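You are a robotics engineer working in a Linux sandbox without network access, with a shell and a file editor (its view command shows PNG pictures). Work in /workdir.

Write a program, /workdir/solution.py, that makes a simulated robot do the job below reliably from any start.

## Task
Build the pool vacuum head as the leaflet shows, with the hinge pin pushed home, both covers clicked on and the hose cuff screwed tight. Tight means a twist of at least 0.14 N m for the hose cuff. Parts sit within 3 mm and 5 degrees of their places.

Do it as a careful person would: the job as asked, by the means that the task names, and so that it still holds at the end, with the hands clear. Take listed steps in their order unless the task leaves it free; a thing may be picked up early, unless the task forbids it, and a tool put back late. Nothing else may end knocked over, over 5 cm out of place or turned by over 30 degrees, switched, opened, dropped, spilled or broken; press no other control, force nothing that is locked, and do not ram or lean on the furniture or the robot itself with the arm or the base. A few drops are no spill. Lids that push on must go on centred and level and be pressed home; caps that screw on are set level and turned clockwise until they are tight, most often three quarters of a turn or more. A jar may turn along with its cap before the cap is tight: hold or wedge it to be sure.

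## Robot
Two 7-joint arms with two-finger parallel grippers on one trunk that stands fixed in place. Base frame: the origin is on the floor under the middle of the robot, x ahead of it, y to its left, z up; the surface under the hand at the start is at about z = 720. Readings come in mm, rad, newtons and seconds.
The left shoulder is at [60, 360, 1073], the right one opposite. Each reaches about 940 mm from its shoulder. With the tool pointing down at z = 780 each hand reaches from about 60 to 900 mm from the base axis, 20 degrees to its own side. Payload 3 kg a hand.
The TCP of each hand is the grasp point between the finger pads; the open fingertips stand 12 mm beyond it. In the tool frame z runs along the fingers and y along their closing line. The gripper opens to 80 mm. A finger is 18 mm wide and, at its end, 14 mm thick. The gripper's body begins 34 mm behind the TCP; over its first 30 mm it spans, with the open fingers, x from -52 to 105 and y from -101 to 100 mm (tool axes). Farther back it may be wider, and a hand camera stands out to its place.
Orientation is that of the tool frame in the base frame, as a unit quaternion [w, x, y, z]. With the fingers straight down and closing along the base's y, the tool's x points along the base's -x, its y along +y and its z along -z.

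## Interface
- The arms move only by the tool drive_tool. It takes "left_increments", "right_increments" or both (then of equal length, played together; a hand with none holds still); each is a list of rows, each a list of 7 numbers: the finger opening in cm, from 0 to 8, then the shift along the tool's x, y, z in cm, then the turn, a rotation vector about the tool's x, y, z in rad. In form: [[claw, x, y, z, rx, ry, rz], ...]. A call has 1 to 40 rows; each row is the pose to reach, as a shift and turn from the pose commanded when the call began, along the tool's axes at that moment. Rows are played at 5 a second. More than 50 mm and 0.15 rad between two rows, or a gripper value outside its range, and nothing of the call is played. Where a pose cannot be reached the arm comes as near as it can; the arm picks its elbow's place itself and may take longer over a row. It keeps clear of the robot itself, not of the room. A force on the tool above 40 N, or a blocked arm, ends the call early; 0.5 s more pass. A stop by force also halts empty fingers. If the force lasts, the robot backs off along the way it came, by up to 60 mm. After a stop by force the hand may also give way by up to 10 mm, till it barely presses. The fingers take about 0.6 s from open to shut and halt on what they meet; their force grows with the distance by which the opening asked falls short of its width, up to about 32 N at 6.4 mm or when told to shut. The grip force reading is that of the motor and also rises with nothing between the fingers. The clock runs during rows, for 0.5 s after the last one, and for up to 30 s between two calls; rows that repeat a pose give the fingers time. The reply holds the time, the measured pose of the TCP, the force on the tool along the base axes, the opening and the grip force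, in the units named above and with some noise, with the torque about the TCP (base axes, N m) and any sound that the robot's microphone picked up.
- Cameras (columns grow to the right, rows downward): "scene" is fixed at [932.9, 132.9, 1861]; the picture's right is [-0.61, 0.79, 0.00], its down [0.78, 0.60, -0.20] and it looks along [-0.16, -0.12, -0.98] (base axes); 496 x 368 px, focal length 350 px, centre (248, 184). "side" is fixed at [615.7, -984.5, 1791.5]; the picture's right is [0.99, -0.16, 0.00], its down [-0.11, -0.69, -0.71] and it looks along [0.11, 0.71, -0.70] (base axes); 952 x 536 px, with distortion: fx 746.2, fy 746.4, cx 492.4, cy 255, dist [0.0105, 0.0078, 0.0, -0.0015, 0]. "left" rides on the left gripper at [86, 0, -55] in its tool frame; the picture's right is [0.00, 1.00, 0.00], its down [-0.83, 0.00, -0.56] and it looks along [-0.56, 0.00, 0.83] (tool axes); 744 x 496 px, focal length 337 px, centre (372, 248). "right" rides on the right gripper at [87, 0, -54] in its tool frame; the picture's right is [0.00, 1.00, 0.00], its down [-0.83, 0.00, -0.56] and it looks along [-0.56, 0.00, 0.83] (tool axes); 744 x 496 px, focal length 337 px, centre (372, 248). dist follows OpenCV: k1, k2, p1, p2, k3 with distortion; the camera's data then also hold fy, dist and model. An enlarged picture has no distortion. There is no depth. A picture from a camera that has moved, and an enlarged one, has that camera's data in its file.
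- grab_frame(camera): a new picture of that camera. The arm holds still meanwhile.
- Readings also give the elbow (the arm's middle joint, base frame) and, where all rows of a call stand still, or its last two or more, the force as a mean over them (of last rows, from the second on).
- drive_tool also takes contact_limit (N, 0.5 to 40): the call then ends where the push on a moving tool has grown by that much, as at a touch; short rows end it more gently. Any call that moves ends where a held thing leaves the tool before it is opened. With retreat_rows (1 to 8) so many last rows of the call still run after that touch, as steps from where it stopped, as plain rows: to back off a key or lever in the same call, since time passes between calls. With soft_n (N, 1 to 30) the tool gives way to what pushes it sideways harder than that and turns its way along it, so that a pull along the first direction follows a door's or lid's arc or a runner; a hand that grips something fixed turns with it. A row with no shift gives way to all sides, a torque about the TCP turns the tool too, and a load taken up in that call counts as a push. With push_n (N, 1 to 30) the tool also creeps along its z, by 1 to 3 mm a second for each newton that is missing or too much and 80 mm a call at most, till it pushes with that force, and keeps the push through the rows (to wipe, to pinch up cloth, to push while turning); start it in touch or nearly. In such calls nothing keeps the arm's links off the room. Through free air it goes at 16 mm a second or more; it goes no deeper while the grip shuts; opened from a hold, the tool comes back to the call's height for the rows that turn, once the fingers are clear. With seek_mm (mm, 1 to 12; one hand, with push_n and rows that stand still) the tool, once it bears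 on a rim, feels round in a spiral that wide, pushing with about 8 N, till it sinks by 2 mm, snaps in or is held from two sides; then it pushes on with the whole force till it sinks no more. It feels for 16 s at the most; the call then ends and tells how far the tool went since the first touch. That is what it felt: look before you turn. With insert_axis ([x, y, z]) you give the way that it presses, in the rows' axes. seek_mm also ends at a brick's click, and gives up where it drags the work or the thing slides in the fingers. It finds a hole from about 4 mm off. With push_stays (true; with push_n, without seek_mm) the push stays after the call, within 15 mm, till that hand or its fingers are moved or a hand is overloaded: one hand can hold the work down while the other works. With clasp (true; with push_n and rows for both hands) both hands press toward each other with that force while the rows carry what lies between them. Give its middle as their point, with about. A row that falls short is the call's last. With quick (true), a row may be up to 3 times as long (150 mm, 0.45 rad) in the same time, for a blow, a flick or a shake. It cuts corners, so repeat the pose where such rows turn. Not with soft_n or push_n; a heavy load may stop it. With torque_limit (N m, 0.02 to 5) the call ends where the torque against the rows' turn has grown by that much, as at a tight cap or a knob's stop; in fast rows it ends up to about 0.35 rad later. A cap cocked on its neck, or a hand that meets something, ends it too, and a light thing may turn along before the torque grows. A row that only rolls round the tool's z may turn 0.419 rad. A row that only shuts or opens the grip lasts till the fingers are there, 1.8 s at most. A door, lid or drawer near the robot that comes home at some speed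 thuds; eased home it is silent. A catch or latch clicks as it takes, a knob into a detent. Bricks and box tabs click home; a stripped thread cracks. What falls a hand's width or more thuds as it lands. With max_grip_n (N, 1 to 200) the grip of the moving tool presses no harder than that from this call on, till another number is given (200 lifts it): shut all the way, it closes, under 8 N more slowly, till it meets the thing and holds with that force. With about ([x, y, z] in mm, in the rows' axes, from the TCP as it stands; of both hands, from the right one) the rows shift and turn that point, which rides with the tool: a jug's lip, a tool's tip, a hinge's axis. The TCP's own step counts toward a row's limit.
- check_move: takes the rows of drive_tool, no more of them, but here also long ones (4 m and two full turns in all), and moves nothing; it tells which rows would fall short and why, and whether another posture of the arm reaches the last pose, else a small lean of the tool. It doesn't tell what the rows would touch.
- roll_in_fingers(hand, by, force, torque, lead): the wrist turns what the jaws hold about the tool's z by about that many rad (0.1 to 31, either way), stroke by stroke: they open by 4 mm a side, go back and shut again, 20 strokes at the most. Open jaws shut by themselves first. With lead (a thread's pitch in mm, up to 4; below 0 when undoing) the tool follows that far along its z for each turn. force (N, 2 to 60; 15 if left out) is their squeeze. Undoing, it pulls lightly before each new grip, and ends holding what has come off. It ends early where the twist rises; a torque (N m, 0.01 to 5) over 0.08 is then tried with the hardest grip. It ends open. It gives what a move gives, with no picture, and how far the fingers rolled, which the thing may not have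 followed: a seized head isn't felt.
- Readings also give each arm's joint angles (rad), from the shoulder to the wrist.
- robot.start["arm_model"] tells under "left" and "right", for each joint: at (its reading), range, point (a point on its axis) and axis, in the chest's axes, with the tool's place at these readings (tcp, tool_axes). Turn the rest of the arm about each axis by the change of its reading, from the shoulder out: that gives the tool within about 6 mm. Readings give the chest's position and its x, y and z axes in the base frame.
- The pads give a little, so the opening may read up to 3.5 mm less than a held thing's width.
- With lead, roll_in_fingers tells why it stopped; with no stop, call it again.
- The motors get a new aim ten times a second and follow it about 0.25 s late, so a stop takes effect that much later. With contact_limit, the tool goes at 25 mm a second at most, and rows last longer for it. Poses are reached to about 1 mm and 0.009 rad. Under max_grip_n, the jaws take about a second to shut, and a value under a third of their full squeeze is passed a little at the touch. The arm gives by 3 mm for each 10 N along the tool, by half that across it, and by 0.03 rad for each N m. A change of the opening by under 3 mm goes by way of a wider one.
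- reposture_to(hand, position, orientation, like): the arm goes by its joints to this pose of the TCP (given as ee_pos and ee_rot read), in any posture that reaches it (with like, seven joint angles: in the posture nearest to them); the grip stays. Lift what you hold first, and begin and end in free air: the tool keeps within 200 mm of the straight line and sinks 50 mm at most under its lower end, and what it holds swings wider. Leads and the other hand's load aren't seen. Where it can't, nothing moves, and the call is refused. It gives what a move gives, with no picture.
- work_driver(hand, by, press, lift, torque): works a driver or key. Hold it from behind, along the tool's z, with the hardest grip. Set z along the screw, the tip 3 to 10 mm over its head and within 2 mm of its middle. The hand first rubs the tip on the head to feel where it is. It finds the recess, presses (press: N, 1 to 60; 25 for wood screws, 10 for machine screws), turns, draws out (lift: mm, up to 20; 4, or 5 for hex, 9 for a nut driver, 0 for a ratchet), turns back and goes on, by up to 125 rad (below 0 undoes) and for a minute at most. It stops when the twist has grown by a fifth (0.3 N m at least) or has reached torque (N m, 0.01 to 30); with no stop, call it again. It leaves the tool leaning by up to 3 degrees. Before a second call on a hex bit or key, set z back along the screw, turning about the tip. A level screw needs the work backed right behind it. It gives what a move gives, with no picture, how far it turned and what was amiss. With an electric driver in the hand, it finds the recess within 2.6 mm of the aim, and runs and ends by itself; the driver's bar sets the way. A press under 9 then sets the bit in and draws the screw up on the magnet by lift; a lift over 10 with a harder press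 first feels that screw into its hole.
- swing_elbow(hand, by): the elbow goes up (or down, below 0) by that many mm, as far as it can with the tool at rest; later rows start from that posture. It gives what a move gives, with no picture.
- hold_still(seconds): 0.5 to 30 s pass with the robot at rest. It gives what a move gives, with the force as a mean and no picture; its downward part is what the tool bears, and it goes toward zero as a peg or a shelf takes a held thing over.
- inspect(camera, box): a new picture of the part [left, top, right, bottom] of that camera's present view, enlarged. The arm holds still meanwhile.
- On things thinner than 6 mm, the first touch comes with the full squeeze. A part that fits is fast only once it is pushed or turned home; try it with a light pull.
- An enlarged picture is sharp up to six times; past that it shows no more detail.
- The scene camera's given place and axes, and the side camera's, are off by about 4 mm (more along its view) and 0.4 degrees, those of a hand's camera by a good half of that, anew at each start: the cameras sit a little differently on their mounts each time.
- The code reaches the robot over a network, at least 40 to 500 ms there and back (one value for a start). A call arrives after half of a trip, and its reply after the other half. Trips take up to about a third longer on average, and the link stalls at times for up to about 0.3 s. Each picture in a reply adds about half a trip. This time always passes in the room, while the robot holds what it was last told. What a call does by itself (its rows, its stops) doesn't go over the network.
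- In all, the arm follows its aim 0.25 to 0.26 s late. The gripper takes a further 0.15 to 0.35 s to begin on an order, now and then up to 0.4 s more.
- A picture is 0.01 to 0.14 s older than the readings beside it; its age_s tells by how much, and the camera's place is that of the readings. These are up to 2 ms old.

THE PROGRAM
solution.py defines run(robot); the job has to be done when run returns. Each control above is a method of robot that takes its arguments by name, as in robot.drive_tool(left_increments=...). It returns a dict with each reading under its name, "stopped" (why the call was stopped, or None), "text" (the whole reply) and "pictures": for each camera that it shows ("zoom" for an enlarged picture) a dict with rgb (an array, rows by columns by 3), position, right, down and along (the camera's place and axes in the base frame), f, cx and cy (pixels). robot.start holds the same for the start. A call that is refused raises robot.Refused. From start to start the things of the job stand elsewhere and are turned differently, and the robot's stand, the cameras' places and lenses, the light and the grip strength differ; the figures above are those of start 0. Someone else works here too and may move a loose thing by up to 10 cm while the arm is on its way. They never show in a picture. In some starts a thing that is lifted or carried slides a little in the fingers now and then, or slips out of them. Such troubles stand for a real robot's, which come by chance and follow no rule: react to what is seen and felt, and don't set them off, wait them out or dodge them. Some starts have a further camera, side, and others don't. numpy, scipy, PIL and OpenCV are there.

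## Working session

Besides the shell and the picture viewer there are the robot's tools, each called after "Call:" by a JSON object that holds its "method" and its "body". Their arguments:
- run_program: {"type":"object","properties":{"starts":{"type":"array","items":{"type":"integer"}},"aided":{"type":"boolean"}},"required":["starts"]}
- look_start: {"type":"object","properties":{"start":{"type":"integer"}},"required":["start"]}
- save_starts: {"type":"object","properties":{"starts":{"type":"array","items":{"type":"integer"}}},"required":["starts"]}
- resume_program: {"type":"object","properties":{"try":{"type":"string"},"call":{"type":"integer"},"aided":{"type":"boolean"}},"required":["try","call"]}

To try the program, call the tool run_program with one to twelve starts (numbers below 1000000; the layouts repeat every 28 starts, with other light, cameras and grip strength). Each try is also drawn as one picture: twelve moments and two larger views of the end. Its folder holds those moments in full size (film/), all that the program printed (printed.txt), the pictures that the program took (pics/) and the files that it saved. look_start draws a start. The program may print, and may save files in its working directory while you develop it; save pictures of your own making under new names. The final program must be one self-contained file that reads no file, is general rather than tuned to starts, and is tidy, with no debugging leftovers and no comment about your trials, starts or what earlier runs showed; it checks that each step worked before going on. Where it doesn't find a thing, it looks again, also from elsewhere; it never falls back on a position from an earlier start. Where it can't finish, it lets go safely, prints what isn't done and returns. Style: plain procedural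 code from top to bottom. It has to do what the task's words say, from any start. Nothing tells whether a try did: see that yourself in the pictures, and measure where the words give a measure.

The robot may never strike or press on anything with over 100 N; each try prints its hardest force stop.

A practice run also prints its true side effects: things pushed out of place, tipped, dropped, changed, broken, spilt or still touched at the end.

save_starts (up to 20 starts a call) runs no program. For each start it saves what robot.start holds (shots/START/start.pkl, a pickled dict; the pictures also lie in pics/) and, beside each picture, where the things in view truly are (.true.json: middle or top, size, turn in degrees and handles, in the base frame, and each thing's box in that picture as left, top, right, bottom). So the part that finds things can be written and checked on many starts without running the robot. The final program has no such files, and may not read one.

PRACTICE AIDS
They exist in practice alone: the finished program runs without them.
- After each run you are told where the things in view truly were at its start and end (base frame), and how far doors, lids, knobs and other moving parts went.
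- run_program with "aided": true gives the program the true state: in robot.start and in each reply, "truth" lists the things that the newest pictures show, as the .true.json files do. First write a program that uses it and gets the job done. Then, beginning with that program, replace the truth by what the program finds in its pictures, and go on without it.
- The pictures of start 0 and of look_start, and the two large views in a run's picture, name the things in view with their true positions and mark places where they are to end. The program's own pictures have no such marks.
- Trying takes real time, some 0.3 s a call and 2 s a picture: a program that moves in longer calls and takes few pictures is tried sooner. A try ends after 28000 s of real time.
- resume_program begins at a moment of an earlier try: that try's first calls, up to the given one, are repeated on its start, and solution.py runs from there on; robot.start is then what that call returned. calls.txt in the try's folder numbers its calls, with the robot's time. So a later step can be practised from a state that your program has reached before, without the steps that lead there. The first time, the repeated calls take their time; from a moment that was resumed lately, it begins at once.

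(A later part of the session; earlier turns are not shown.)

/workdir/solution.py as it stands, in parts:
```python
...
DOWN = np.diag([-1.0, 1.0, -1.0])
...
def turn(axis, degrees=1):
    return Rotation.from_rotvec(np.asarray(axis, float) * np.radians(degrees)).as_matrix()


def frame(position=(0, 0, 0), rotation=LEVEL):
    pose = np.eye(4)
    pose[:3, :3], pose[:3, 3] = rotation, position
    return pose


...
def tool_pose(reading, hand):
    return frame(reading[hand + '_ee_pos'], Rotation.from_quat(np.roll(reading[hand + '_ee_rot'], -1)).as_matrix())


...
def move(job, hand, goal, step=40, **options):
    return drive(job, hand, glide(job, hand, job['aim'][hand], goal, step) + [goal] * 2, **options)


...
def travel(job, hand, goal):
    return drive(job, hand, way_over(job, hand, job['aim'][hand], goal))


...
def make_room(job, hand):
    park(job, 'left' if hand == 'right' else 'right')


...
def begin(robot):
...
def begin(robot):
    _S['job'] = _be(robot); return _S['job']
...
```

```bash
cd /workdir && grep -n "> install" runs/018_start3/log.txt; awk '/install \(.weight., \(0, -69/{f=1} f' runs/018_start3/log.txt | cut -c1-190 | head -60; grep -E "wheel (right|plate|table) " runs/018_start3/log.txt | cut -c1-150
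```

```text
52:> install ('handle', (0, 0, 46.2), 'real 82 s')
89:> install ('pin', (0, -19, 46.2), 'real 104 s')
146:> install ('wheel', (55, 100, 22.6), 'real 150 s')
189:> install ('wheel', (55, -100, 22.6), 'real 173 s')
230:> install ('wheel', (-55, 100, 22.6), 'real 194 s')
269:> install ('wheel', (-55, -100, 22.6), 'real 217 s')
306:> install ('weight', (0, -131, 22), 'real 238 s')
353:> install ('weight', (0, -69, 22), 'real 262 s')
> install ('weight', (0, -69, 22), 'real 262 s')
  > plan_move weight
  < plan_move left cost 5.6 grip [  0.   0. -11.   0.   0. -90.]
  > plan_move weight
  < plan_move left cost 5.9 grip [  0.   0. -11.   0.   0. -90.]
  > plan_move weight
  < plan_move left cost 5.7 grip [  0.   0. -11.   0.   0. -90.]
  > grasp 
    c187 t379 l 14 [684.1, 236.6, 831.6] gap 69.8 F [0.3, -0.5, 0.3] Tz 0.0   
    p[63] weight table OK share 0.73 col 1.00 moved [-0.5  1.1 -0.  -0.  -0.   0.7]  true_err [ 1.8 -0.8  0.3]
    c189 t381 l 4 [684.2, 236.6, 757.6] gap 69.8 F [0.3, 0.5, -0.1] Tz -0.01   
    p[64] weight table OK share 0.57 col 1.00 moved [-0.3  0.2 -0.1 -0.  -0.   0.5]  true_err [ 1.4 -0.8  0.2]
    c191 t383 l 3 [683.1, 237.1, 757.9] gap 69.8 F [-0.6, 0.4, 0.3] Tz -0.03   
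    c192 t385 l 3 [683.0, 237.2, 739.3] gap 69.8 F [-0.5, 0.0, 0.4] Tz 0.0 {'contact_limit': 5}  
    c193 t387 l 4 [682.9, 237.3, 739.3] gap 55.5 F [0.2, -0.4, 0.1] Tz 0.0   
  < grasp True
  > put_in 
    c194 t389 l 5 [683.5, 237.4, 755.8] gap 55.5 F [0.6, 0.7, -1.0] Tz -0.02   
    c195 t392 l 15 [663.2, -80.4, 781.5] gap 55.5 F [-0.1, 0.4, -1.7] Tz 0.03   
    > line_up 
      p[65] plate table OK share 0.65 col 0.88 moved [-0.1 -0.4 -0.  -0.   0.  -0.2]  true_err [ 1.2 -1.2  0.4]
      p[65] weight left OK share 0.57 col 0.74 moved [ 0.  -0.1 -0.7  1.4  0.3 -0.1]  true_err [ 1.8 -1.1 -0.1]
      c197 t395 l 3 [662.5, -81.1, 762.8] gap 55.5 F [0.0, -0.3, -0.8] Tz 0.03 {'contact_limit': 4}  
      p[66] plate table OK share 0.62 col 0.86 moved [ 0.1  0.2 -0.2 -0.1  0.   0.2]  true_err [ 1.3 -1.   0.2]
      p[66] weight left OK share 0.85 col 0.84 moved [ 0.1  0.3  0.7 -4.3  0.2 -0.1]  true_err [ 1.2 -0.6  0.9]
      c199 t397 l 3 [663.9, -79.5, 761.5] gap 55.5 F [0.4, -0.2, -1.5] Tz 0.03 {'contact_limit': 4}  
      p[67] plate table OK share 0.65 col 0.88 moved [ 0.1  0.  -0.1 -0.1  0.   0. ]  true_err [ 1.5 -0.9  0.1]
      p[67] weight left OK share 0.81 col 0.79 moved [-0.   0.3 -0.2  0.4  0.  -0. ]  true_err [ 1.7 -1.2  0.5]
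      c201 t399 l 3 [663.9, -79.5, 761.7] gap 55.5 F [-0.4, -0.1, -0.7] Tz 0.03 {'contact_limit': 4}  
      p[68] plate table OK share 0.62 col 0.87 moved [-0. -0. -0. -0.  0.  0.]  true_err [ 1.5 -0.9  0.1]
      p[68] weight left OK share 0.76 col 0.79 moved [ 0.  -0.1  0.  -0.1 -0.   0. ]  true_err [ 1.6 -0.8  0.8]
      c203 t401 l 3 [663.3, -78.3, 761.8] gap 55.5 F [-0.1, -0.3, -1.6] Tz 0.01 {'contact_limit': 4}  
      p[69] plate table OK share 0.61 col 0.85 moved [-0.1  0.2  0.1 -0.  -0.   0. ]  true_err [ 1.4 -0.7  0.2]
      p[69] weight left OK share 0.83 col 0.80 moved [-0.   0.2 -0.1  0.   0.  -0. ]  true_err [ 2.1 -1.5  1.1]
      c205 t404 l 3 [663.0, -79.2, 762.8] gap 55.5 F [0.0, -0.2, -1.1] Tz -0.03 {'contact_limit': 4}  
    < line_up False
  < put_in False
  > put_back 
    c206 t405 l 5 [663.2, -78.0, 778.2] gap 55.5 F [0.3, -0.8, -1.0] Tz 0.01   
    c207 t409 l 15 [681.9, 238.4, 769.0] gap 55.5 F [0.8, 0.6, -2.2] Tz 0.01   
    c208 t411 l 3 [683.8, 238.5, 739.9] gap 55.5 F [0.1, 0.1, -0.2] Tz -0.01 {'contact_limit': 4} STOP stopped in row 3 (left hand): the force on the tool changed by as much as was asked; th
    c209 t413 l 4 [683.8, 238.5, 739.9] gap 69.5 F [0.3, -0.3, 0.5] Tz -0.02   
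    c210 t415 l 6 [682.9, 238.3, 785.1] gap 69.5 F [0.1, 0.3, 0.6] Tz -0.02   
  < put_back None
  > survey 
    c211 t419 l 13 [640.5, 260.3, 1010.7] gap 69.5 F [0.1, 0.5, -0.6] Tz -0.02   
    c213 t422 r 10 [639.7, -258.9, 1010.2] gap 69.5 F [-0.2, 0.2, 0.0] Tz 0.02   
  < survey 
      wheel plate [-56.1 -99.6  23.9   0.3  -0.    0.5]
      wheel plate [ 55.  100.3  24.1   0.   -8.   -0. ]
      wheel plate [-55.2  99.   23.9   0.2  -0.1   0.3]
      handle plate [-0.7  0.6 46.5  0.7  0.1 -0.3]
      pin plate [  0.2 -19.2  46.   -0.2   0.1   0.1]
      wheel plate [ 55.3 -99.9  23.7  -0.2  -0.2  -0. ]
      weight plate [  -1.1 -131.2   24.1    0.7    2.8   -1. ]
      plate table [662.6  -9.7 720.5   0.    0.   -1.2]
      cuff table [ 719.3 -333.7  720.5   -0.    -0.     0. ]
      weight table [647.3 357.6 728.3  -0.   -0.  174. ]
      weight table [684.8 238.  728.3  -0.   -0.   24.8]
      weight table [671.7 304.9 728.3  -0.   -0.    7.5]
      wheel table [ 850.8 -191.6  747.     0.3    0.    -4.8]
      wheel table [ 828.4 -369.9  746.9    0.1    0.7  172.2]
      wheel table [ 839.7 -250.2  746.5    0.     0.2  173.8]
      wheel table [ 833.1 -309.2  746.8   -0.    -0.   173. ]
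    p[32] wheel table OK share 0.85 col 1.00 moved [-1.2 -2.4  0.7 -0.1 -0.   2.2]  true_err [-0.1  0.3  0.1]
    p[33] wheel table OK share 0.82 col 1.00 moved [ 0.3 -0.2  0.5 -0.3  0.   0.1]  true_err [-0.3  0.5  0.6]
      p[34] wheel right OK share 0.86 col 1.00 moved [ 0.3  0.2  0.5 -0.3  0.  -0.3]  true_err [0.1 0.6 0.8]
      p[35] wheel right OK share 0.84 col 1.00 moved [-0.7  0.   0.4 -0.1 -0.   0.1]  true_err [-1.   0.4  0.8]
      p[36] wheel right OK share 0.88 col 0.96 moved [-0.5  0.   0.4  0.1 -0.   0.1]  true_err [-1.  0.  1.]
    p[37] wheel plate OK share 0.87 col 1.00 moved [ 0.   0.1  1.4  0.1 -0.  -0.3] place [ 55.  100.3  24.1] true_err [-0.5 -0.2  1.5]
    p[38] wheel table OK share 0.77 col 1.00 moved [-0.4 -1.6  0.7  0.1  0.   1.6]  true_err [ 0.7  0.3 -0. ]
    p[39] wheel table OK share 0.84 col 1.00 moved [ 0.3 -0.2  0.6  0.  -0.   0.1]  true_err [0.4 0.5 0.6]
      p[40] wheel right OK share 0.87 col 1.00 moved [-0.1  0.2  0.6  0.   0.  -0.3]  true_err [ 0.1 -0.1  0.8]
      p[41] wheel right OK share 0.86 col 1.00 moved [-0.7  0.1  0.6  0.   0.   0.2]  true_err [-0.7 -0.4  0.8]
      p[42] wheel right OK share 0.91 col 1.00 moved [-0.7  0.1  0.5  0.1  0.   0.1]  true_err [-0.8 -0.4  1.5]
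    p[43] wheel plate OK share 0.87 col 0.99 moved [ 0.2  0.3  2.7 -0.1 -0.  -0.1] place [ 55.3 -99.9  23.7] true_err [0.1 0.3 1.1]
    p[44] wheel table OK share 0.86 col 1.00 moved [-1.7 -2.3  1.   0.  -0.   0.6]  true_err [ 0.6 -0.1 -0. ]
    p[45] wheel table OK share 0.76 col 1.00 moved [0.7 0.  0.7 0.  0.  0. ]  true_err [-0.2 -0.   0.7]
      p[46] wheel right OK share 0.85 col 1.00 moved [-0.1  0.2  0.8 -0.3 -0.  -0.2]  true_err [-1.2 -0.3  1.3]
      p[47] wheel right OK share 0.88 col 1.00 moved [-0.5  0.1  0.5  0.1  0.   0.1]  true_err [-0.9  0.3  1.4]
      p[48] wheel right OK share 0.95 col 1.00 moved [-0.3 -0.   0.2 -0.   0.   0.1]  true_err [-0.5  0.4  1.7]
    p[49] wheel plate OK share 0.88 col 1.00 moved [-0.4 -0.3  2.5  0.1  0.   0.3] place [-55.2  99.   23.9] true_err [-0.4 -0.3  1.4]
    p[50] wheel table OK share 0.77 col 1.00 moved [-3.6  2.2  0.5 -2.1 -0.  -1.5]  true_err [ 0.5 -1.1  0.1]
    p[51] wheel table OK share 0.77 col 1.00 moved [-0.2  0.6  0.5  1.4 -0.   0.6]  true_err [ 0.3 -0.5  0.6]
      p[52] wheel right OK share 0.85 col 0.99 moved [-0.2  0.2  0.8  0.1 -0.  -0.5]  true_err [-0.2  0.1  0.6]
      p[53] wheel right OK share 0.86 col 1.00 moved [-0.9  0.1  0.9  0.1  0.   0.2]  true_err [-1.1  0.3  1.4]
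      p[54] wheel right OK share 0.83 col 1.00 moved [-0.8  0.1  0.5  0.2 -0.   0.1]  true_err [-0.7 -0.   1.5]
    p[55] wheel plate OK share 0.83 col 1.00 moved [-1.1  0.   2.3  0.   0.   0.3] place [-56.1 -99.6  23.9] true_err [-1.2 -0.1  1.8]
      wheel plate [-56.1 -99.6  23.9   0.3  -0.    0.5]
      wheel plate [ 55.  100.3  24.1   0.   -8.   -0. ]
      wheel plate [-55.2  99.   23.9   0.2  -0.1   0.3]
      wheel plate [ 55.3 -99.9  23.7  -0.2  -0.2  -0. ]
      wheel plate [-56.1 -99.6  23.9   0.3  -0.    0.5]
      wheel plate [ 55.  100.3  24.1   0.   -8.   -0. ]
      wheel plate [-55.2  99.   23.9   0.2  -0.1   0.3]
      wheel plate [ 55.3 -99.9  23.7  -0.2  -0.2  -0. ]
      wheel plate [-56.1 -99.6  23.9   0.3  -0.    0.5]
      wheel plate [ 55.  100.3  24.1   0.   -8.   -0. ]
      wheel plate [-55.2  99.   23.9   0.2  -0.1   0.3]
      wheel plate [ 55.3 -99.9  23.7  -0.2  -0.2  -0. ]
      wheel plate [-56.1 -99.6  23.9   0.3  -0.    0.5]
      wheel plate [ 55.  100.3  24.1   0.   -8.   -0. ]
      wheel plate [-55.2  99.   23.9   0.2  -0.1   0.3]
      wheel plate [ 55.3 -99.9  23.7  -0.2  -0.2  -0. ]
      wheel plate [-56.1 -99.6  23.9   0.3  -0.    0.5]
      wheel plate [ 55.  100.3  24.1   0.   -8.   -0. ]
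      wheel plate [-55.2  99.   23.9   0.2  -0.1   0.3]
      wheel plate [ 55.3 -99.9  23.7  -0.2  -0.2  -0. ]
      wheel plate [-56.1 -99.6  23.9   0.3  -0.    0.5]
      wheel plate [ 55.  100.3  24.1   0.   -8.   -0. ]
      wheel plate [-55.2  99.   23.9   0.2  -0.1   0.3]
      wheel plate [ 55.3 -99.9  23.7  -0.2  -0.2  -0. ]
      wheel plate [-56.1 -99.6  23.9   0.3  -0.    0.5]
      wheel plate [ 55.  100.3  24.1   0.   -8.   -0. ]
      wheel plate [-55.2  99.   23.9   0.2  -0.1   0.3]
      wheel plate [ 55.3 -99.9  23.7  -0.2  -0.2  -0. ]
```

```bash
cd /workdir && cat > dev/e12.py <<'EOF'

def run(robot):
    job = begin(robot); np.set_printoptions(suppress=True, precision=1, linewidth=220)
    for hand, pose in (('left', frame((663, -80, 830), turn(Z, -90) @ DOWN)), ('right', frame((660, -40, 830), DOWN))):
        make_room(job, hand); travel(job, hand, pose); move(job, hand, pose)
        base = job['tool'][hand]; cmd = np.zeros(3); R = base[:3, :3]
        def step(d, rows=3, **kw):
            nonlocal cmd
            cmd = cmd + d
            r = robot.drive_tool(**{hand + '_increments': [[8, *(R.T @ d / 10), 0, 0, 0]] * rows}, **kw)
            return np.array(r[hand + '_ee_pos']) - base[:3, 3] - cmd
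        print(hand, 'still', [step(np.zeros(3)).round(1).tolist() for _ in range(3)])
        for name, ax in (('x', X), ('y', Y), ('z', Z)):
            e = np.array([step(s * ax) for s in [.5] * 6 + [-.5] * 6])
            print(name, 'half mm steps'); print(e.T)
        e = np.array([step(s * Z) for s in [-10, -10, 10, 10, -10, -10, 10, 10]]); print('z 10'); print(e.T)
        e = np.array([step(s * Z, contact_limit=4) for s in [-10, -10, 10, 10, -10, -10, 10, 10]]); print('z 10 contact'); print(e.T)
        e = np.array([step(s * X) for s in [5, -5, -5, 5, 5, -5, -5, 5]]); print('x 5'); print(e.T)
        e = np.array([step(s * Y) for s in [5, -5, -5, 5, 5, -5, -5, 5]]); print('y 5'); print(e.T)
        step(20 * Z, 1); print('settling', [step(np.zeros(3), 1).round(1).tolist() for _ in range(4)])
        job['aim'][hand] = tool_pose(robot.hold_still(seconds=0.5), hand)
EOF
cat src/[a-y]_*.py dev/e12.py > solution.py
```

```text
(no output)
```

Call:
{"method": "run_program", "body": {"starts": [3], "aided": true}}

```text
start 3: the program ran to its end; ended at 228 s after 160 calls; force stops 0; side effects: none; picture: runs/019_start3/film.png
truly, at the start (base frame, mm): vacuum head plate middle [741.0, 26.0, 749.0], turned -89.0 degrees; pole handle middle [648.0, -188.0, 733.0], turned -66.0 degrees; hinge pin middle [604.0, -304.0, 730.0], turned -64.0 degrees; vacuum head wheel middle [847.0, -189.0, 748.0], turned -96.0 degrees; ballast weight middle [619.0, 473.0, 728.0], turned -109.0 degrees; vacuum head wheel middle [841.0, -248.0, 748.0], turned -96.0 degrees; ballast weight middle [646.0, 359.0, 728.0], turned -96.0 degrees; vacuum head wheel middle [833.0, -308.0, 748.0], turned -96.0 degrees; ballast weight middle [670.0, 306.0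, 728.0], turned -82.0 degrees; vacuum head wheel middle [830.0, -368.0, 748.0], turned -96.0 degrees; ballast weight middle [682.0, 238.0, 728.0], turned -66.0 degrees; wheel cover middle [892.0, 448.0, 730.0], turned -72.0 degrees; wheel cover middle [823.0, 292.0, 730.0], turned -85.0 degrees; hose cuff middle [719.0, -334.0, 748.0], turned -66.0 degrees
truly, at the end (base frame, mm): vacuum head plate middle [741.0, 26.0, 749.0], turned -89.0 degrees; pole handle middle [648.0, -188.0, 733.0], turned -66.0 degrees; hinge pin middle [604.0, -304.0, 730.0], turned -64.0 degrees; vacuum head wheel middle [847.0, -189.0, 748.0], turned -96.0 degrees; ballast weight middle [619.0, 473.0, 728.0], turned -109.0 degrees; vacuum head wheel middle [841.0, -248.0, 748.0], turned -96.0 degrees; ballast weight middle [646.0, 359.0, 728.0], turned -96.0 degrees; vacuum head wheel middle [833.0, -308.0, 748.0], turned -96.0 degrees; ballast weight middle [670.0, 306.0, 728.0], turned -82.0 degrees; vacuum head wheel middle [830.0, -368.0, 748.0], turned -96.0 degrees; ballast weight middle [682.0, 238.0, 728.0], turned -66.0 degrees; wheel cover middle [892.0, 448.0, 730.0], turned -72.0 degrees; wheel cover middle [823.0, 292.0, 730.0], turned -85.0 degrees; hose cuff middle [719.0, -334.0, 748.0], turned -66.0 degrees; wheel rest middle [837.0, -278.0, 725.0], turned -96.0 degrees; leaflet middle [1047.0, 84.0, 853.0], turned -84.0 degrees
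.4  0.1 -0.5 -0.1]
 [ 0.  -0.4 -0.4 -0.9 -0.9 -0.9 -0.9 -0.9 -1.1 -1.  -1.3 -1.3]
 [ 0.1 -0.2 -0.2 -0.1  0.   0.   0.   0.   0.1 -0.1 -0.1 -0.2]]
y half mm steps
[[-0.8 -0.8 -0.8 -0.2 -0.2 -0.8 -0.8 -0.4 -0.4 -1.1 -1.  -1.3]
 [-1.  -1.5 -2.  -1.3 -1.7 -1.2 -0.6 -1.3 -0.8 -1.2 -0.7 -1.1]
 [-0.2 -0.2 -0.2  0.  -0.1 -0.2 -0.2 -0.2 -0.1 -0.4 -0.3 -0.4]]
z half mm steps
[[-1.3 -1.2 -1.2 -1.3 -0.6 -0.6 -0.6 -0.6 -0.6 -0.6 -0.6 -0.6]
 [-1.1 -0.9 -0.9 -1.  -1.3 -1.3 -1.3 -1.3 -1.2 -1.1 -1.1 -1.3]
 [-0.8 -0.1 -0.7 -0.4 -0.1 -0.5  0.   0.5 -0.2 -0.5  0.  -0.6]]
z 10
[[-0.4 -0.1 -0.3 -0.1 -0.2  0.1 -0.4 -1.1]
 [-1.3 -1.2 -1.  -0.9 -0.8 -0.9 -0.6 -0.9]
 [ 0.1  0.4 -0.7 -0.4 -0.1  0.1 -0.2 -0.2]]
z 10 contact
[[-0.3 -0.2 -0.3 -0.3 -0.6 -0.3 -0.3 -0.3]
 [-1.  -1.  -0.7 -0.8 -0.7 -0.7 -0.7 -0.7]
 [-0.9 -0.4 -0.8 -0.6 -0.7 -0.2 -0.6 -0.6]]
x 5
[[-0.5 -0.7  0.2 -0.2 -0.3  0.1 -0.2 -0.6]
 [-0.9 -1.  -0.5 -0.8 -1.  -0.9 -1.  -0.9]
 [-0.5 -0.4 -0.5 -0.4 -0.2 -0.3  0.6  0.1]]
y 5
[[ 0.2 -0.3 -0.5 -0.2 -0.3 -0.6 -0.7 -0.3]
 [-1.3 -1.1 -1.3 -1.  -1.4 -1.3 -1.6 -1.3]
 [ 0.3  0.3  0.7  0.5  0.1  0.4 -0.3 -0.3]]
settling [[-0.5, -1.2, -0.6], [-0.5, -1.2, -0.6], [-0.5, -1.2, -0.6], [-0.5, -1.2, -0.6]]
right still [[0.0, 0.0, 0.0], [0.0, 0.0, 0.0], [0.0, 0.0, 0.0]]
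x half mm steps
[[-0.5 -0.5 -1.  -0.4 -0.6 -0.2 -0.3  0.1  0.6 -0.4  0.1 -0.1]
 [ 0.  -0.1 -0.1 -0.3  0.4  0.   0.5  0.5  0.5  0.1  0.1  0.5]
 [ 0.   0.2  0.2  0.   0.1  0.   0.4  0.4  0.4  0.1  0.1  0.2]]
y half mm steps
[[-0.1  0.1 -0.7 -0.4 -0.4 -0.2 -0.4 -0.4 -0.4  0.  -0.4 -0.4]
 [ 0.   0.4  0.3  0.7  0.2  0.7  0.1  0.6  1.1  0.4  0.5  0.9]
 [ 0.1  0.2  0.3  0.1  0.2  0.2  0.4  0.3  0.3  0.2  0.   0. ]]
z half mm steps
[[-0.4 -0.3 -0.3 -0.3 -0.3 -0.2 -0.2 -0.2 -0.4 -0.5 -0.5 -0.7]
 [ 0.9  1.1  1.1  0.9  0.9  0.9  1.   1.  -0.1 -0.1  0.   0.2]
 [-0.5  0.2 -0.3  0.1 -0.4  0.1  0.6  0.2 -0.4  0.1  0.6 -0.1]]
z 10
[[-0.5 -0.5 -0.6 -0.3 -0.7 -0.4 -0.6 -0.7]
 [ 0.  -0.4  0.1  0.2  0.   0.1 -0.1  0.5]
 [ 0.1  0.1 -0.5  0.  -0.5  0.3  0.3  0.3]]
z 10 contact
[[-0.9 -0.1  0.   0.1 -0.6  0.2 -0.1 -0.2]
 [ 0.3  1.2  0.2  0.5  0.   0.4  0.3  0.2]
 [-0.2  0.2 -0.7  0.2  0.1  0.3  0.1  0.4]]
x 5
[[ 0.  -0.2  0.2 -0.2 -0.3  0.  -0.4 -1. ]
 [ 0.8  0.3  0.4  0.5 -0.1  0.1 -0.2  0.1]
 [ 0.4  0.4  0.1 -0.7 -0.4 -0.1  0.   0.1]]
y 5
[[-0.3  0.3  0.1 -0.4 -0.6 -0.3 -0.1 -0.2]
 [ 0.4  0.1  0.4  0.6  0.2  0.5  0.   0. ]
 [ 0.1  0.1 -0.1 -0.1  0.   0.3  0.1 -0.1]]
settling [[0.2, 0.7, 0.0], [0.2, 0.7, 0.0], [0.2, 0.7, 0.0], [0.2, 0.7, 0.0]]
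```

```bash
cd /workdir && wc -l src/*.py dev/*.py && cat src/a_shapes.py
```

```text
   311 src/a_shapes.py
   270 src/b_see.py
   102 src/c_move.py
   149 src/d_find.py
   106 src/e_plan.py
   276 src/f_do.py
    57 dev/base.py
    68 dev/cad.py
    13 dev/collect1.py
    12 dev/e1.py
    17 dev/e10.py
    16 dev/e11.py
    21 dev/e12.py
    16 dev/e2.py
    26 dev/e3.py
    25 dev/e4.py
    35 dev/e5.py
    22 dev/e6.py
    24 dev/e7.py
    12 dev/e8.py
    15 dev/e9.py
    11 dev/ehead.py
    37 dev/env.py
    49 dev/fitlib.py
   170 dev/geo.py
    17 dev/lib.py
    25 dev/plan_all.py
     9 dev/sheet.py
    25 dev/show.py
    44 dev/t1.py
    15 dev/t2.py
    31 dev/t3.py
    22 dev/t4.py
    14 dev/t5.py
    20 dev/t6.py
    11 dev/t7.py
     8 dev/t8.py
    14 dev/truthlib.py
    78 dev/wrap.py
  2193 total
"""Builds the pool vacuum head as its leaflet shows.

Lengths are in mm and angles in degrees. A pose is a 4 x 4 matrix, in the base frame unless said otherwise.
Parts are found by their colour and outline, and measured by fitting their edges to the hand cameras' pictures.
"""
from bisect import insort
from functools import lru_cache
from itertools import product

import cv2
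import numpy as np
from scipy.ndimage import gaussian_filter1d
from scipy.spatial import ConvexHull
from scipy.spatial.transform import Rotation

X, Y, Z = np.eye(3)
LEVEL = np.eye(3)
DOWN = np.diag([-1.0, 1.0, -1.0])
SIDE = {'left': 1, 'right': -1}


# ---------------------------------------------------------------- Frames

def turn(axis, degrees=1):
    return Rotation.from_rotvec(np.asarray(axis, float) * np.radians(degrees)).as_matrix()


def frame(position=(0, 0, 0), rotation=LEVEL):
    pose = np.eye(4)
    pose[:3, :3], pose[:3, 3] = rotation, position
    return pose


def spin(axis, degrees):
    return frame(rotation=turn(axis, degrees))


def raised(pose, height):
    return frame(height * Z) @ pose


def carry(pose, points):
    return np.asarray(points, float) @ pose[:3, :3].T + pose[:3, 3]


def inverse(pose):
    return frame(-pose[:3, :3].T @ pose[:3, 3], pose[:3, :3].T)


def unit(vectors):
    return vectors / (np.linalg.norm(vectors, axis=-1, keepdims=True) + 1e-12)


def offset(start, end):
    """The shift and the rotation vector that lead from one pose to another, along the axes of the first."""
    step = inverse(start) @ end
    return np.r_[step[:3, 3], Rotation.from_matrix(step[:3, :3]).as_rotvec(degrees=True)]


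def nudged(pose, step):
    return pose @ frame(step[:3], turn(step[3:]))


def apart(start, end):
    """The distance and the angle between two poses."""
    return np.linalg.norm(offset(start, end).reshape(2, 3), axis=1)


# ---------------------------------------------------------------- Shapes: convex pieces, and points along their edges

def new_shape(spacing):
    return {'spacing': spacing, 'points': [], 'tangents': [], 'cones': [], 'hulls': []}


def add_line(shape, a, b):
    count = max(1, round(np.linalg.norm(b - a) / shape['spacing']))
    shape['points'] += list(a + np.outer((np.arange(count) + 0.5) / count, b - a))
    shape['tangents'] += [unit(b - a)] * count


def add_loop(shape, corners):
    for a, b in zip(corners, np.roll(corners, 1, 0)):
        add_line(shape, a, b)


def spokes(axis, count):
    first = unit(np.cross(axis, Z if abs(axis[2]) < 0.9 else X))
    angles = np.arange(count) * 2 * np.pi / count
    return np.outer(np.cos(angles), first) + np.outer(np.sin(angles), np.cross(axis, first))


def add_ring(shape, centre, axis, radius):
    out = spokes(axis, max(8, round(2 * np.pi * radius / shape['spacing'])))
    shape['points'] += list(np.asarray(centre) + radius * out)
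    shape['tangents'] += list(np.cross(axis, out))


def add_prism(shape, corners, lift, edges=True):
    corners = np.asarray(corners, float)
    shape['hulls'].append(np.vstack([corners, corners + lift]))
    if edges:
        add_loop(shape, corners)
        add_loop(shape, corners + lift)
        for corner in corners:
            add_line(shape, corner, corner + lift)


def rectangle(x0, x1, y0, y1, z):
    return np.array([[x0, y0, z], [x1, y0, z], [x1, y1, z], [x0, y1, z]], float)


def add_box(shape, x0, x1, y0, y1, z0, z1, edges=True):
    add_prism(shape, rectangle(x0, x1, y0, y1, z0), (z1 - z0) * Z, edges)


def add_lathe(shape, origin, axis, profile):
    """A round piece; the profile lists (distance along the axis, radius)."""
    for along, radius in profile:
        add_ring(shape, origin + along * axis, axis, radius)
    for (t0, r0), (t1, r1) in zip(profile, profile[1:]):
        if t1 > t0:
            a, b, out = origin + t0 * axis, origin + t1 * axis, spokes(axis, 16)
            shape['cones'].append((a, b, r0, r1))
            shape['hulls'].append(np.vstack([a + r0 * out, b + r1 * out]))


def add_sheet(shape, half_x, half_y, corner, z0, z1, windows):
    """A flat piece with round corners and a grid of windows (x0, x1, y0, y1)."""
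    quarter = [(half_x - corner + corner * np.cos(a), half_y - corner + corner * np.sin(a))
               for a in np.linspace(0, np.pi / 2, 5)]
    half = quarter + [(-x, y) for x, y in quarter[::-1]]
    rim = half + [(-x, -y) for x, y in half]
    for z in (z0, z1):
        add_loop(shape, np.array([(x, y, z) for x, y in rim]))
        for window in windows:
            add_loop(shape, rectangle(*window, z))
    xs = [-half_x, *sorted({x for window in windows for x in window[:2]}), half_x]
    ys = [-half_y, *sorted({y for window in windows for y in window[2:]}), half_y]
    for y0, y1 in zip(ys[::2], ys[1::2]):
        corners = [(x, y) for x, y in rim if y0 - 0.01 < y < y1 + 0.01]
        corners += [(x, y) for x in (-half_x, half_x) for y in (y0, y1) if abs(y) < half_y]
        add_prism(shape, [(x, y, z0) for x, y in corners], (z1 - z0) * Z, False)
    for (y0, y1), (x0, x1) in product(zip(ys[1::2], ys[2::2]), zip(xs[::2], xs[1::2])):
        add_box(shape, x0, x1, y0, y1, z0, z1, False)


def finish(shape):
    """Adds the pieces' bounding planes, their corners and a skin of points on their faces."""
    chance = np.random.default_rng(0)
    hulls = [ConvexHull(corners) for corners in shape['hulls']]
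    triangles = np.vstack([hull.points[hull.simplices] for hull in hulls])
    areas = np.linalg.norm(np.cross(triangles[:, 1] - triangles[:, 0], triangles[:, 2] - triangles[:, 0]), axis=1) / 2
    chosen = triangles[chance.choice(len(areas), int(areas.sum() / (2 * shape['spacing']) ** 2), p=areas / areas.sum())]
    shape['skin'] = np.einsum('nk,nkj->nj', chance.dirichlet((1, 1, 1), len(chosen)), chosen)
    shape['planes'] = [np.unique(hull.equations.round(4), axis=0) for hull in hulls]
    shape['points'], shape['tangents'] = np.array(shape['points']), np.array(shape['tangents'])
    shape['corners'] = np.vstack(shape['hulls'])
    shape['middle'] = (shape['corners'].min(0) + shape['corners'].max(0)) / 2
    shape['radius'] = np.linalg.norm(shape['corners'] - shape['middle'], axis=1).max()
    return shape


def plate_shape():
    """The origin is on the table under the middle; x runs from the port to the handle's rest."""
    shape, top = new_shape(3), 14.1
    slots = list(product((-55, 55), (-100, 100)))
    add_sheet(shape, 90, 150, 14, 9.3, top, [(x - 23.6, x + 23.6, y - 11.3, y + 11.3) for x, y in slots])
    prong = [(4.6, top), (17.75, top), (12, 31.9), (6.25, 31.9), (4.6, 28.8)]
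    for (x, y), side in product(slots, (-1, 1)):
        add_box(shape, x - 4.6, x + 4.6, y + side * 11.3, y + side * 18, top, 18.5)
        for end in (-1, 1):
            add_prism(shape, [(x + end * along, y + side * 11.3, z) for along, z in prong], side * 6.7 * Y)
    for y in (-131, -69, 69, 131):
        for side in (-1, 1):
            add_box(shape, -31.7, 31.7, y + side * 11, y + side * 13.65, top, 19.9, False)
            add_box(shape, side * 29, side * 31.7, y - 13.65, y + 13.65, top, 19.9, False)
        for z, (half_x, half_y) in product((top, 19.9), ((29, 11), (31.7, 13.65))):
            add_loop(shape, rectangle(-half_x, half_x, y - half_y, y + half_y, z))
    for peg in ((-60, -67, 0), (60, -133, 0), (60, 67, 0), (-60, 133, 0)):
        add_lathe(shape, peg, Z, [(top, 6.45), (32.1, 6.45), (32.1, 3.95), (41, 3.95), (44.9, 2.2)])
    add_lathe(shape, (-52, 0, 0), Z, [(top, 21), (29.7, 21), (29.7, 17.76), (41.2, 17.76), (41.2, 14.5)])
    add_lathe(shape, (0, 0, 46.2), Y, [(-18.5, 4.5), (-18.5, 12), (-11, 12)])
    add_lathe(shape, (0, 0, 46.2), Y, [(11, 12), (21.7, 12)])
    for side in (-1, 1):
        add_box(shape, -11.8, 11.8, side * 11, side * 18.5, top, 44, False)
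        add_box(shape, 78.4, 87.7, side * 14.7, side * 19.3, top, 43.9)
    add_box(shape, -14.3, 11.7, -11, 11, top, 34.9)
    add_box(shape, -14.3, -12, -11, 11, 34.9, 41, False)
    add_box(shape, 78.4, 87.7, -14.7, 14.7, top, 32.3)
    return finish(shape)


def handle_shape():
    """The origin is the middle of the eye; x runs along the tube and y through the eye."""
    shape = new_shape(2)
    add_lathe(shape, (0, 0, 0), Y, [(-10, 6.2), (-10, 11), (10, 11), (10, 6.2)])
    add_box(shape, 7, 34, -10, 10, -6.5, 6.5)
    add_lathe(shape, (0, 0, 0), X, [(28, 9), (40, 13.5), (103, 13.5), (128, 13.5)])
    return finish(shape)


def pin_shape():
    """The origin is where the head meets the shaft, which runs along y."""
    shape = new_shape(1.5)
    add_lathe(shape, (0, 0, 0), Y, [(-24, 9.2), (-22.3, 10.4), (0, 10.4), (0, 3.9), (32, 3.9), (35, 2.3)])
    return finish(shape)


def wheel_shape():
    shape = new_shape(2)
    half = [(8, 22), (10, 20), (10, 16), (10, 4), (19, 4)]
    add_lathe(shape, (0, 0, 0), Y, [(-along, radius) for along, radius in half[::-1]] + half)
    return finish(shape)


def weight_shape():
    shape = new_shape(2)
    add_box(shape, -27.8, 27.8, -9.8, 9.8, -7.8, 7.8)
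    return finish(shape)


def cover_shape():
    """The origin is the middle of the underside."""
    shape = new_shape(3)
    add_sheet(shape, 86, 46, 9.5, 0, 4, [(x - 22.5, x + 22.5, -11.6, 11.6) for x in (-55, 55)])
    for end in (-1, 1):
        add_ring(shape, (end * 60, -end * 33, 4), Z, 4.7)
    add_box(shape, -21.5, 21.5, -7, 7, 4, 21)
    return finish(shape)


def cuff_shape():
    """The origin is the middle of the nut's mouth."""
    shape = new_shape(2)
    add_lathe(shape, (0, 0, 0), Z, [(0, 23), (17.5, 23), (17.5, 19), (45, 19.3), (56, 19), (56, 15.45)])
    return finish(shape)


@lru_cache
def hand_shape(gap):
    """The gripper in its tool frame: fingers, body, the box on its back, camera and wrist."""
    shape = new_shape(20)
    for side in (-1, 1):
        add_box(shape, -9, 9, side * gap / 2, side * (gap / 2 + 14), -10, 12)
        root = [(6, -8), (14, -4), (28, -27), (28, -40), (12, -40)]
        add_prism(shape, [(-10.5, side * (gap / 2 + out), z) for out, z in root], 21 * X)
    add_box(shape, -24, 24, -101, 101, -105, -35)
    add_box(shape, -53, -24, -19, 19, -105, -48)
    add_prism(shape, [(24, -15, -90), (96, -15, -45), (107, -15, -67), (24, -15, -110)], 30 * Y)
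    add_box(shape, -50, 50, -90, 90, -240, -105)
    return finish(shape)


SHAPES = {'plate': plate_shape(), 'handle': handle_shape(), 'pin': pin_shape(), 'wheel': wheel_shape(),
          'weight': weight_shape(), 'cover': cover_shape(), 'cuff': cuff_shape()}


# ---------------------------------------------------------------- What the leaflet and the parts' shapes tell

def grips(point, width, depths, pitches, stances=(LEVEL,), cost=0.0):
    """Ways to hold a part: (cost, tool pose in the part's frame, width between the pads)."""
    return [(cost + k / 2, frame(point, stance @ turn(Y, -pitch) @ DOWN) @ frame((0, 0, -depth)), width)
            for k, depth in enumerate(depths) for pitch in pitches for stance in stances]


def twins(*turns):
    """The turns that leave a part looking the same, from (axis, number of steps round it)."""
    found = np.eye(4)[None]
    for axis, count in turns:
        found = np.array([spin(axis, 360 * k / count) @ twin for k in range(count) for twin in found])
    return found


# The seats on the plate, in the leaflet's order.
SEATS = {'handle': [(0, 0, 46.2)],
         'pin': [(0, -19, 46.2)],
         'wheel': [(55, 100, 22.6), (55, -100, 22.6), (-55, 100, 22.6), (-55, -100, 22.6)],
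         'weight': [(0, -131, 22), (0, -69, 22), (0, 69, 22), (0, 131, 22)],
         'cover': [(0, -100, 32.1), (0, 100, 32.1)],
         'cuff': [(-52, 0, 37.2)]}
# From its seat: where a part starts its way in, and where it is let go.
ENTRY = {'handle': 26 * Z, 'pin': -40 * Y, 'wheel': 33 * Z, 'weight': 9 * Z, 'cover': 16 * Z, 'cuff': 8 * Z}
RELEASE = {'handle': 0 * Z, 'pin': 0 * Y, 'wheel': 5.5 * Z, 'weight': 2.5 * Z, 'cover': 0 * Z, 'cuff': 0 * Z}
# Going in: how far past that place the hand aims, the force that stops it, and how far short the seat holds the part.
PRESS = {'handle': (1, 4, 2), 'pin': (1, 5, 22), 'wheel': (0, 4, 3), 'weight': (0, 4, 1.8), 'cover': (5, 10, 7),
         'cuff': (2, 4, 1.8)}
TWINS = {'plate': twins(), 'handle': twins(), 'pin': twins((Y, 90)), 'wheel': twins((Y, 45), (Z, 2)),
         'weight': twins((X, 2), (Z, 2)), 'cover': twins((Z, 2)), 'cuff': twins((Z, 24))}
AXES = {'pin': Y, 'wheel': Y, 'cuff': Z}
GRIPS = {'plate': grips((0, 1.6, 46.2), 40.4, (3,), range(-40, 41, 10), [LEVEL, turn(Z, 180)]),
         'pinned plate': grips((0, -10.6, 46.2), 64.8, (3, 7), range(-40, 41, 10), [LEVEL, turn(Z, 180)]),
         'handle': grips((57, 0, 0), 27, (4.5, 7), range(-40, 41, 10),
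                         [turn(X, roll) @ turn(Z, flip) for roll in range(0, 360, 6) for flip in (0, 180)]),
         'pin': grips((0, -12, 0), 20.6, (5, 7, 9), range(-80, 81, 10), [turn(Z, 90)])
         + grips((0, -12, 0), 20.6, (5, 7, 9), range(-80, 81, 10), [turn(Z, -90)], cost=4),
         'wheel': grips((0, 0, 0), 20, (19,), (0,))
         + grips((0, 0, 0), 44, (0, 7), range(-80, 81, 10), [turn(Z, 90)], cost=30),
         'weight': grips((0, 0, 0), 20, (11,), range(-40, 41, 5))
         + grips((0, 0, 0), 56, (11, 5), range(-90, 90, 5), [turn(Z, 90)], cost=3),
         'cover': grips((0, 0, 20.5), 14, (0,), range(-50, 51, 5))
         + grips((-12, 0, 20.5), 14, (0,), range(-50, 51, 5), [LEVEL, turn(Z, 180)], cost=2),
         'cuff': grips((0, 0, 43), 38, (0,), range(-60, 61, 10))
         + grips((0, 0, 30), 38, (0,), [*range(-130, -30, 10), *range(40, 131, 10)], cost=5)}
# The ways a part can lie, the one that it is built in first, and the turn after which each looks the same.
RESTS = {'plate': [(LEVEL, 360)],
         'handle': [(LEVEL, 360), (turn(X, 90), 360)],
         'pin': [(LEVEL, 360), (turn(X, 90), 1)],
         'wheel': [(LEVEL, 180), (turn(X, 60.6), 360)],
         'weight': [(LEVEL, 180), (turn(X, 90), 180), (turn(Y, 90), 180)],
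         'cover': [(LEVEL, 180)],
         'cuff': [(LEVEL, 1), (turn(X, 96), 360), (turn(X, 180), 1)]}
```

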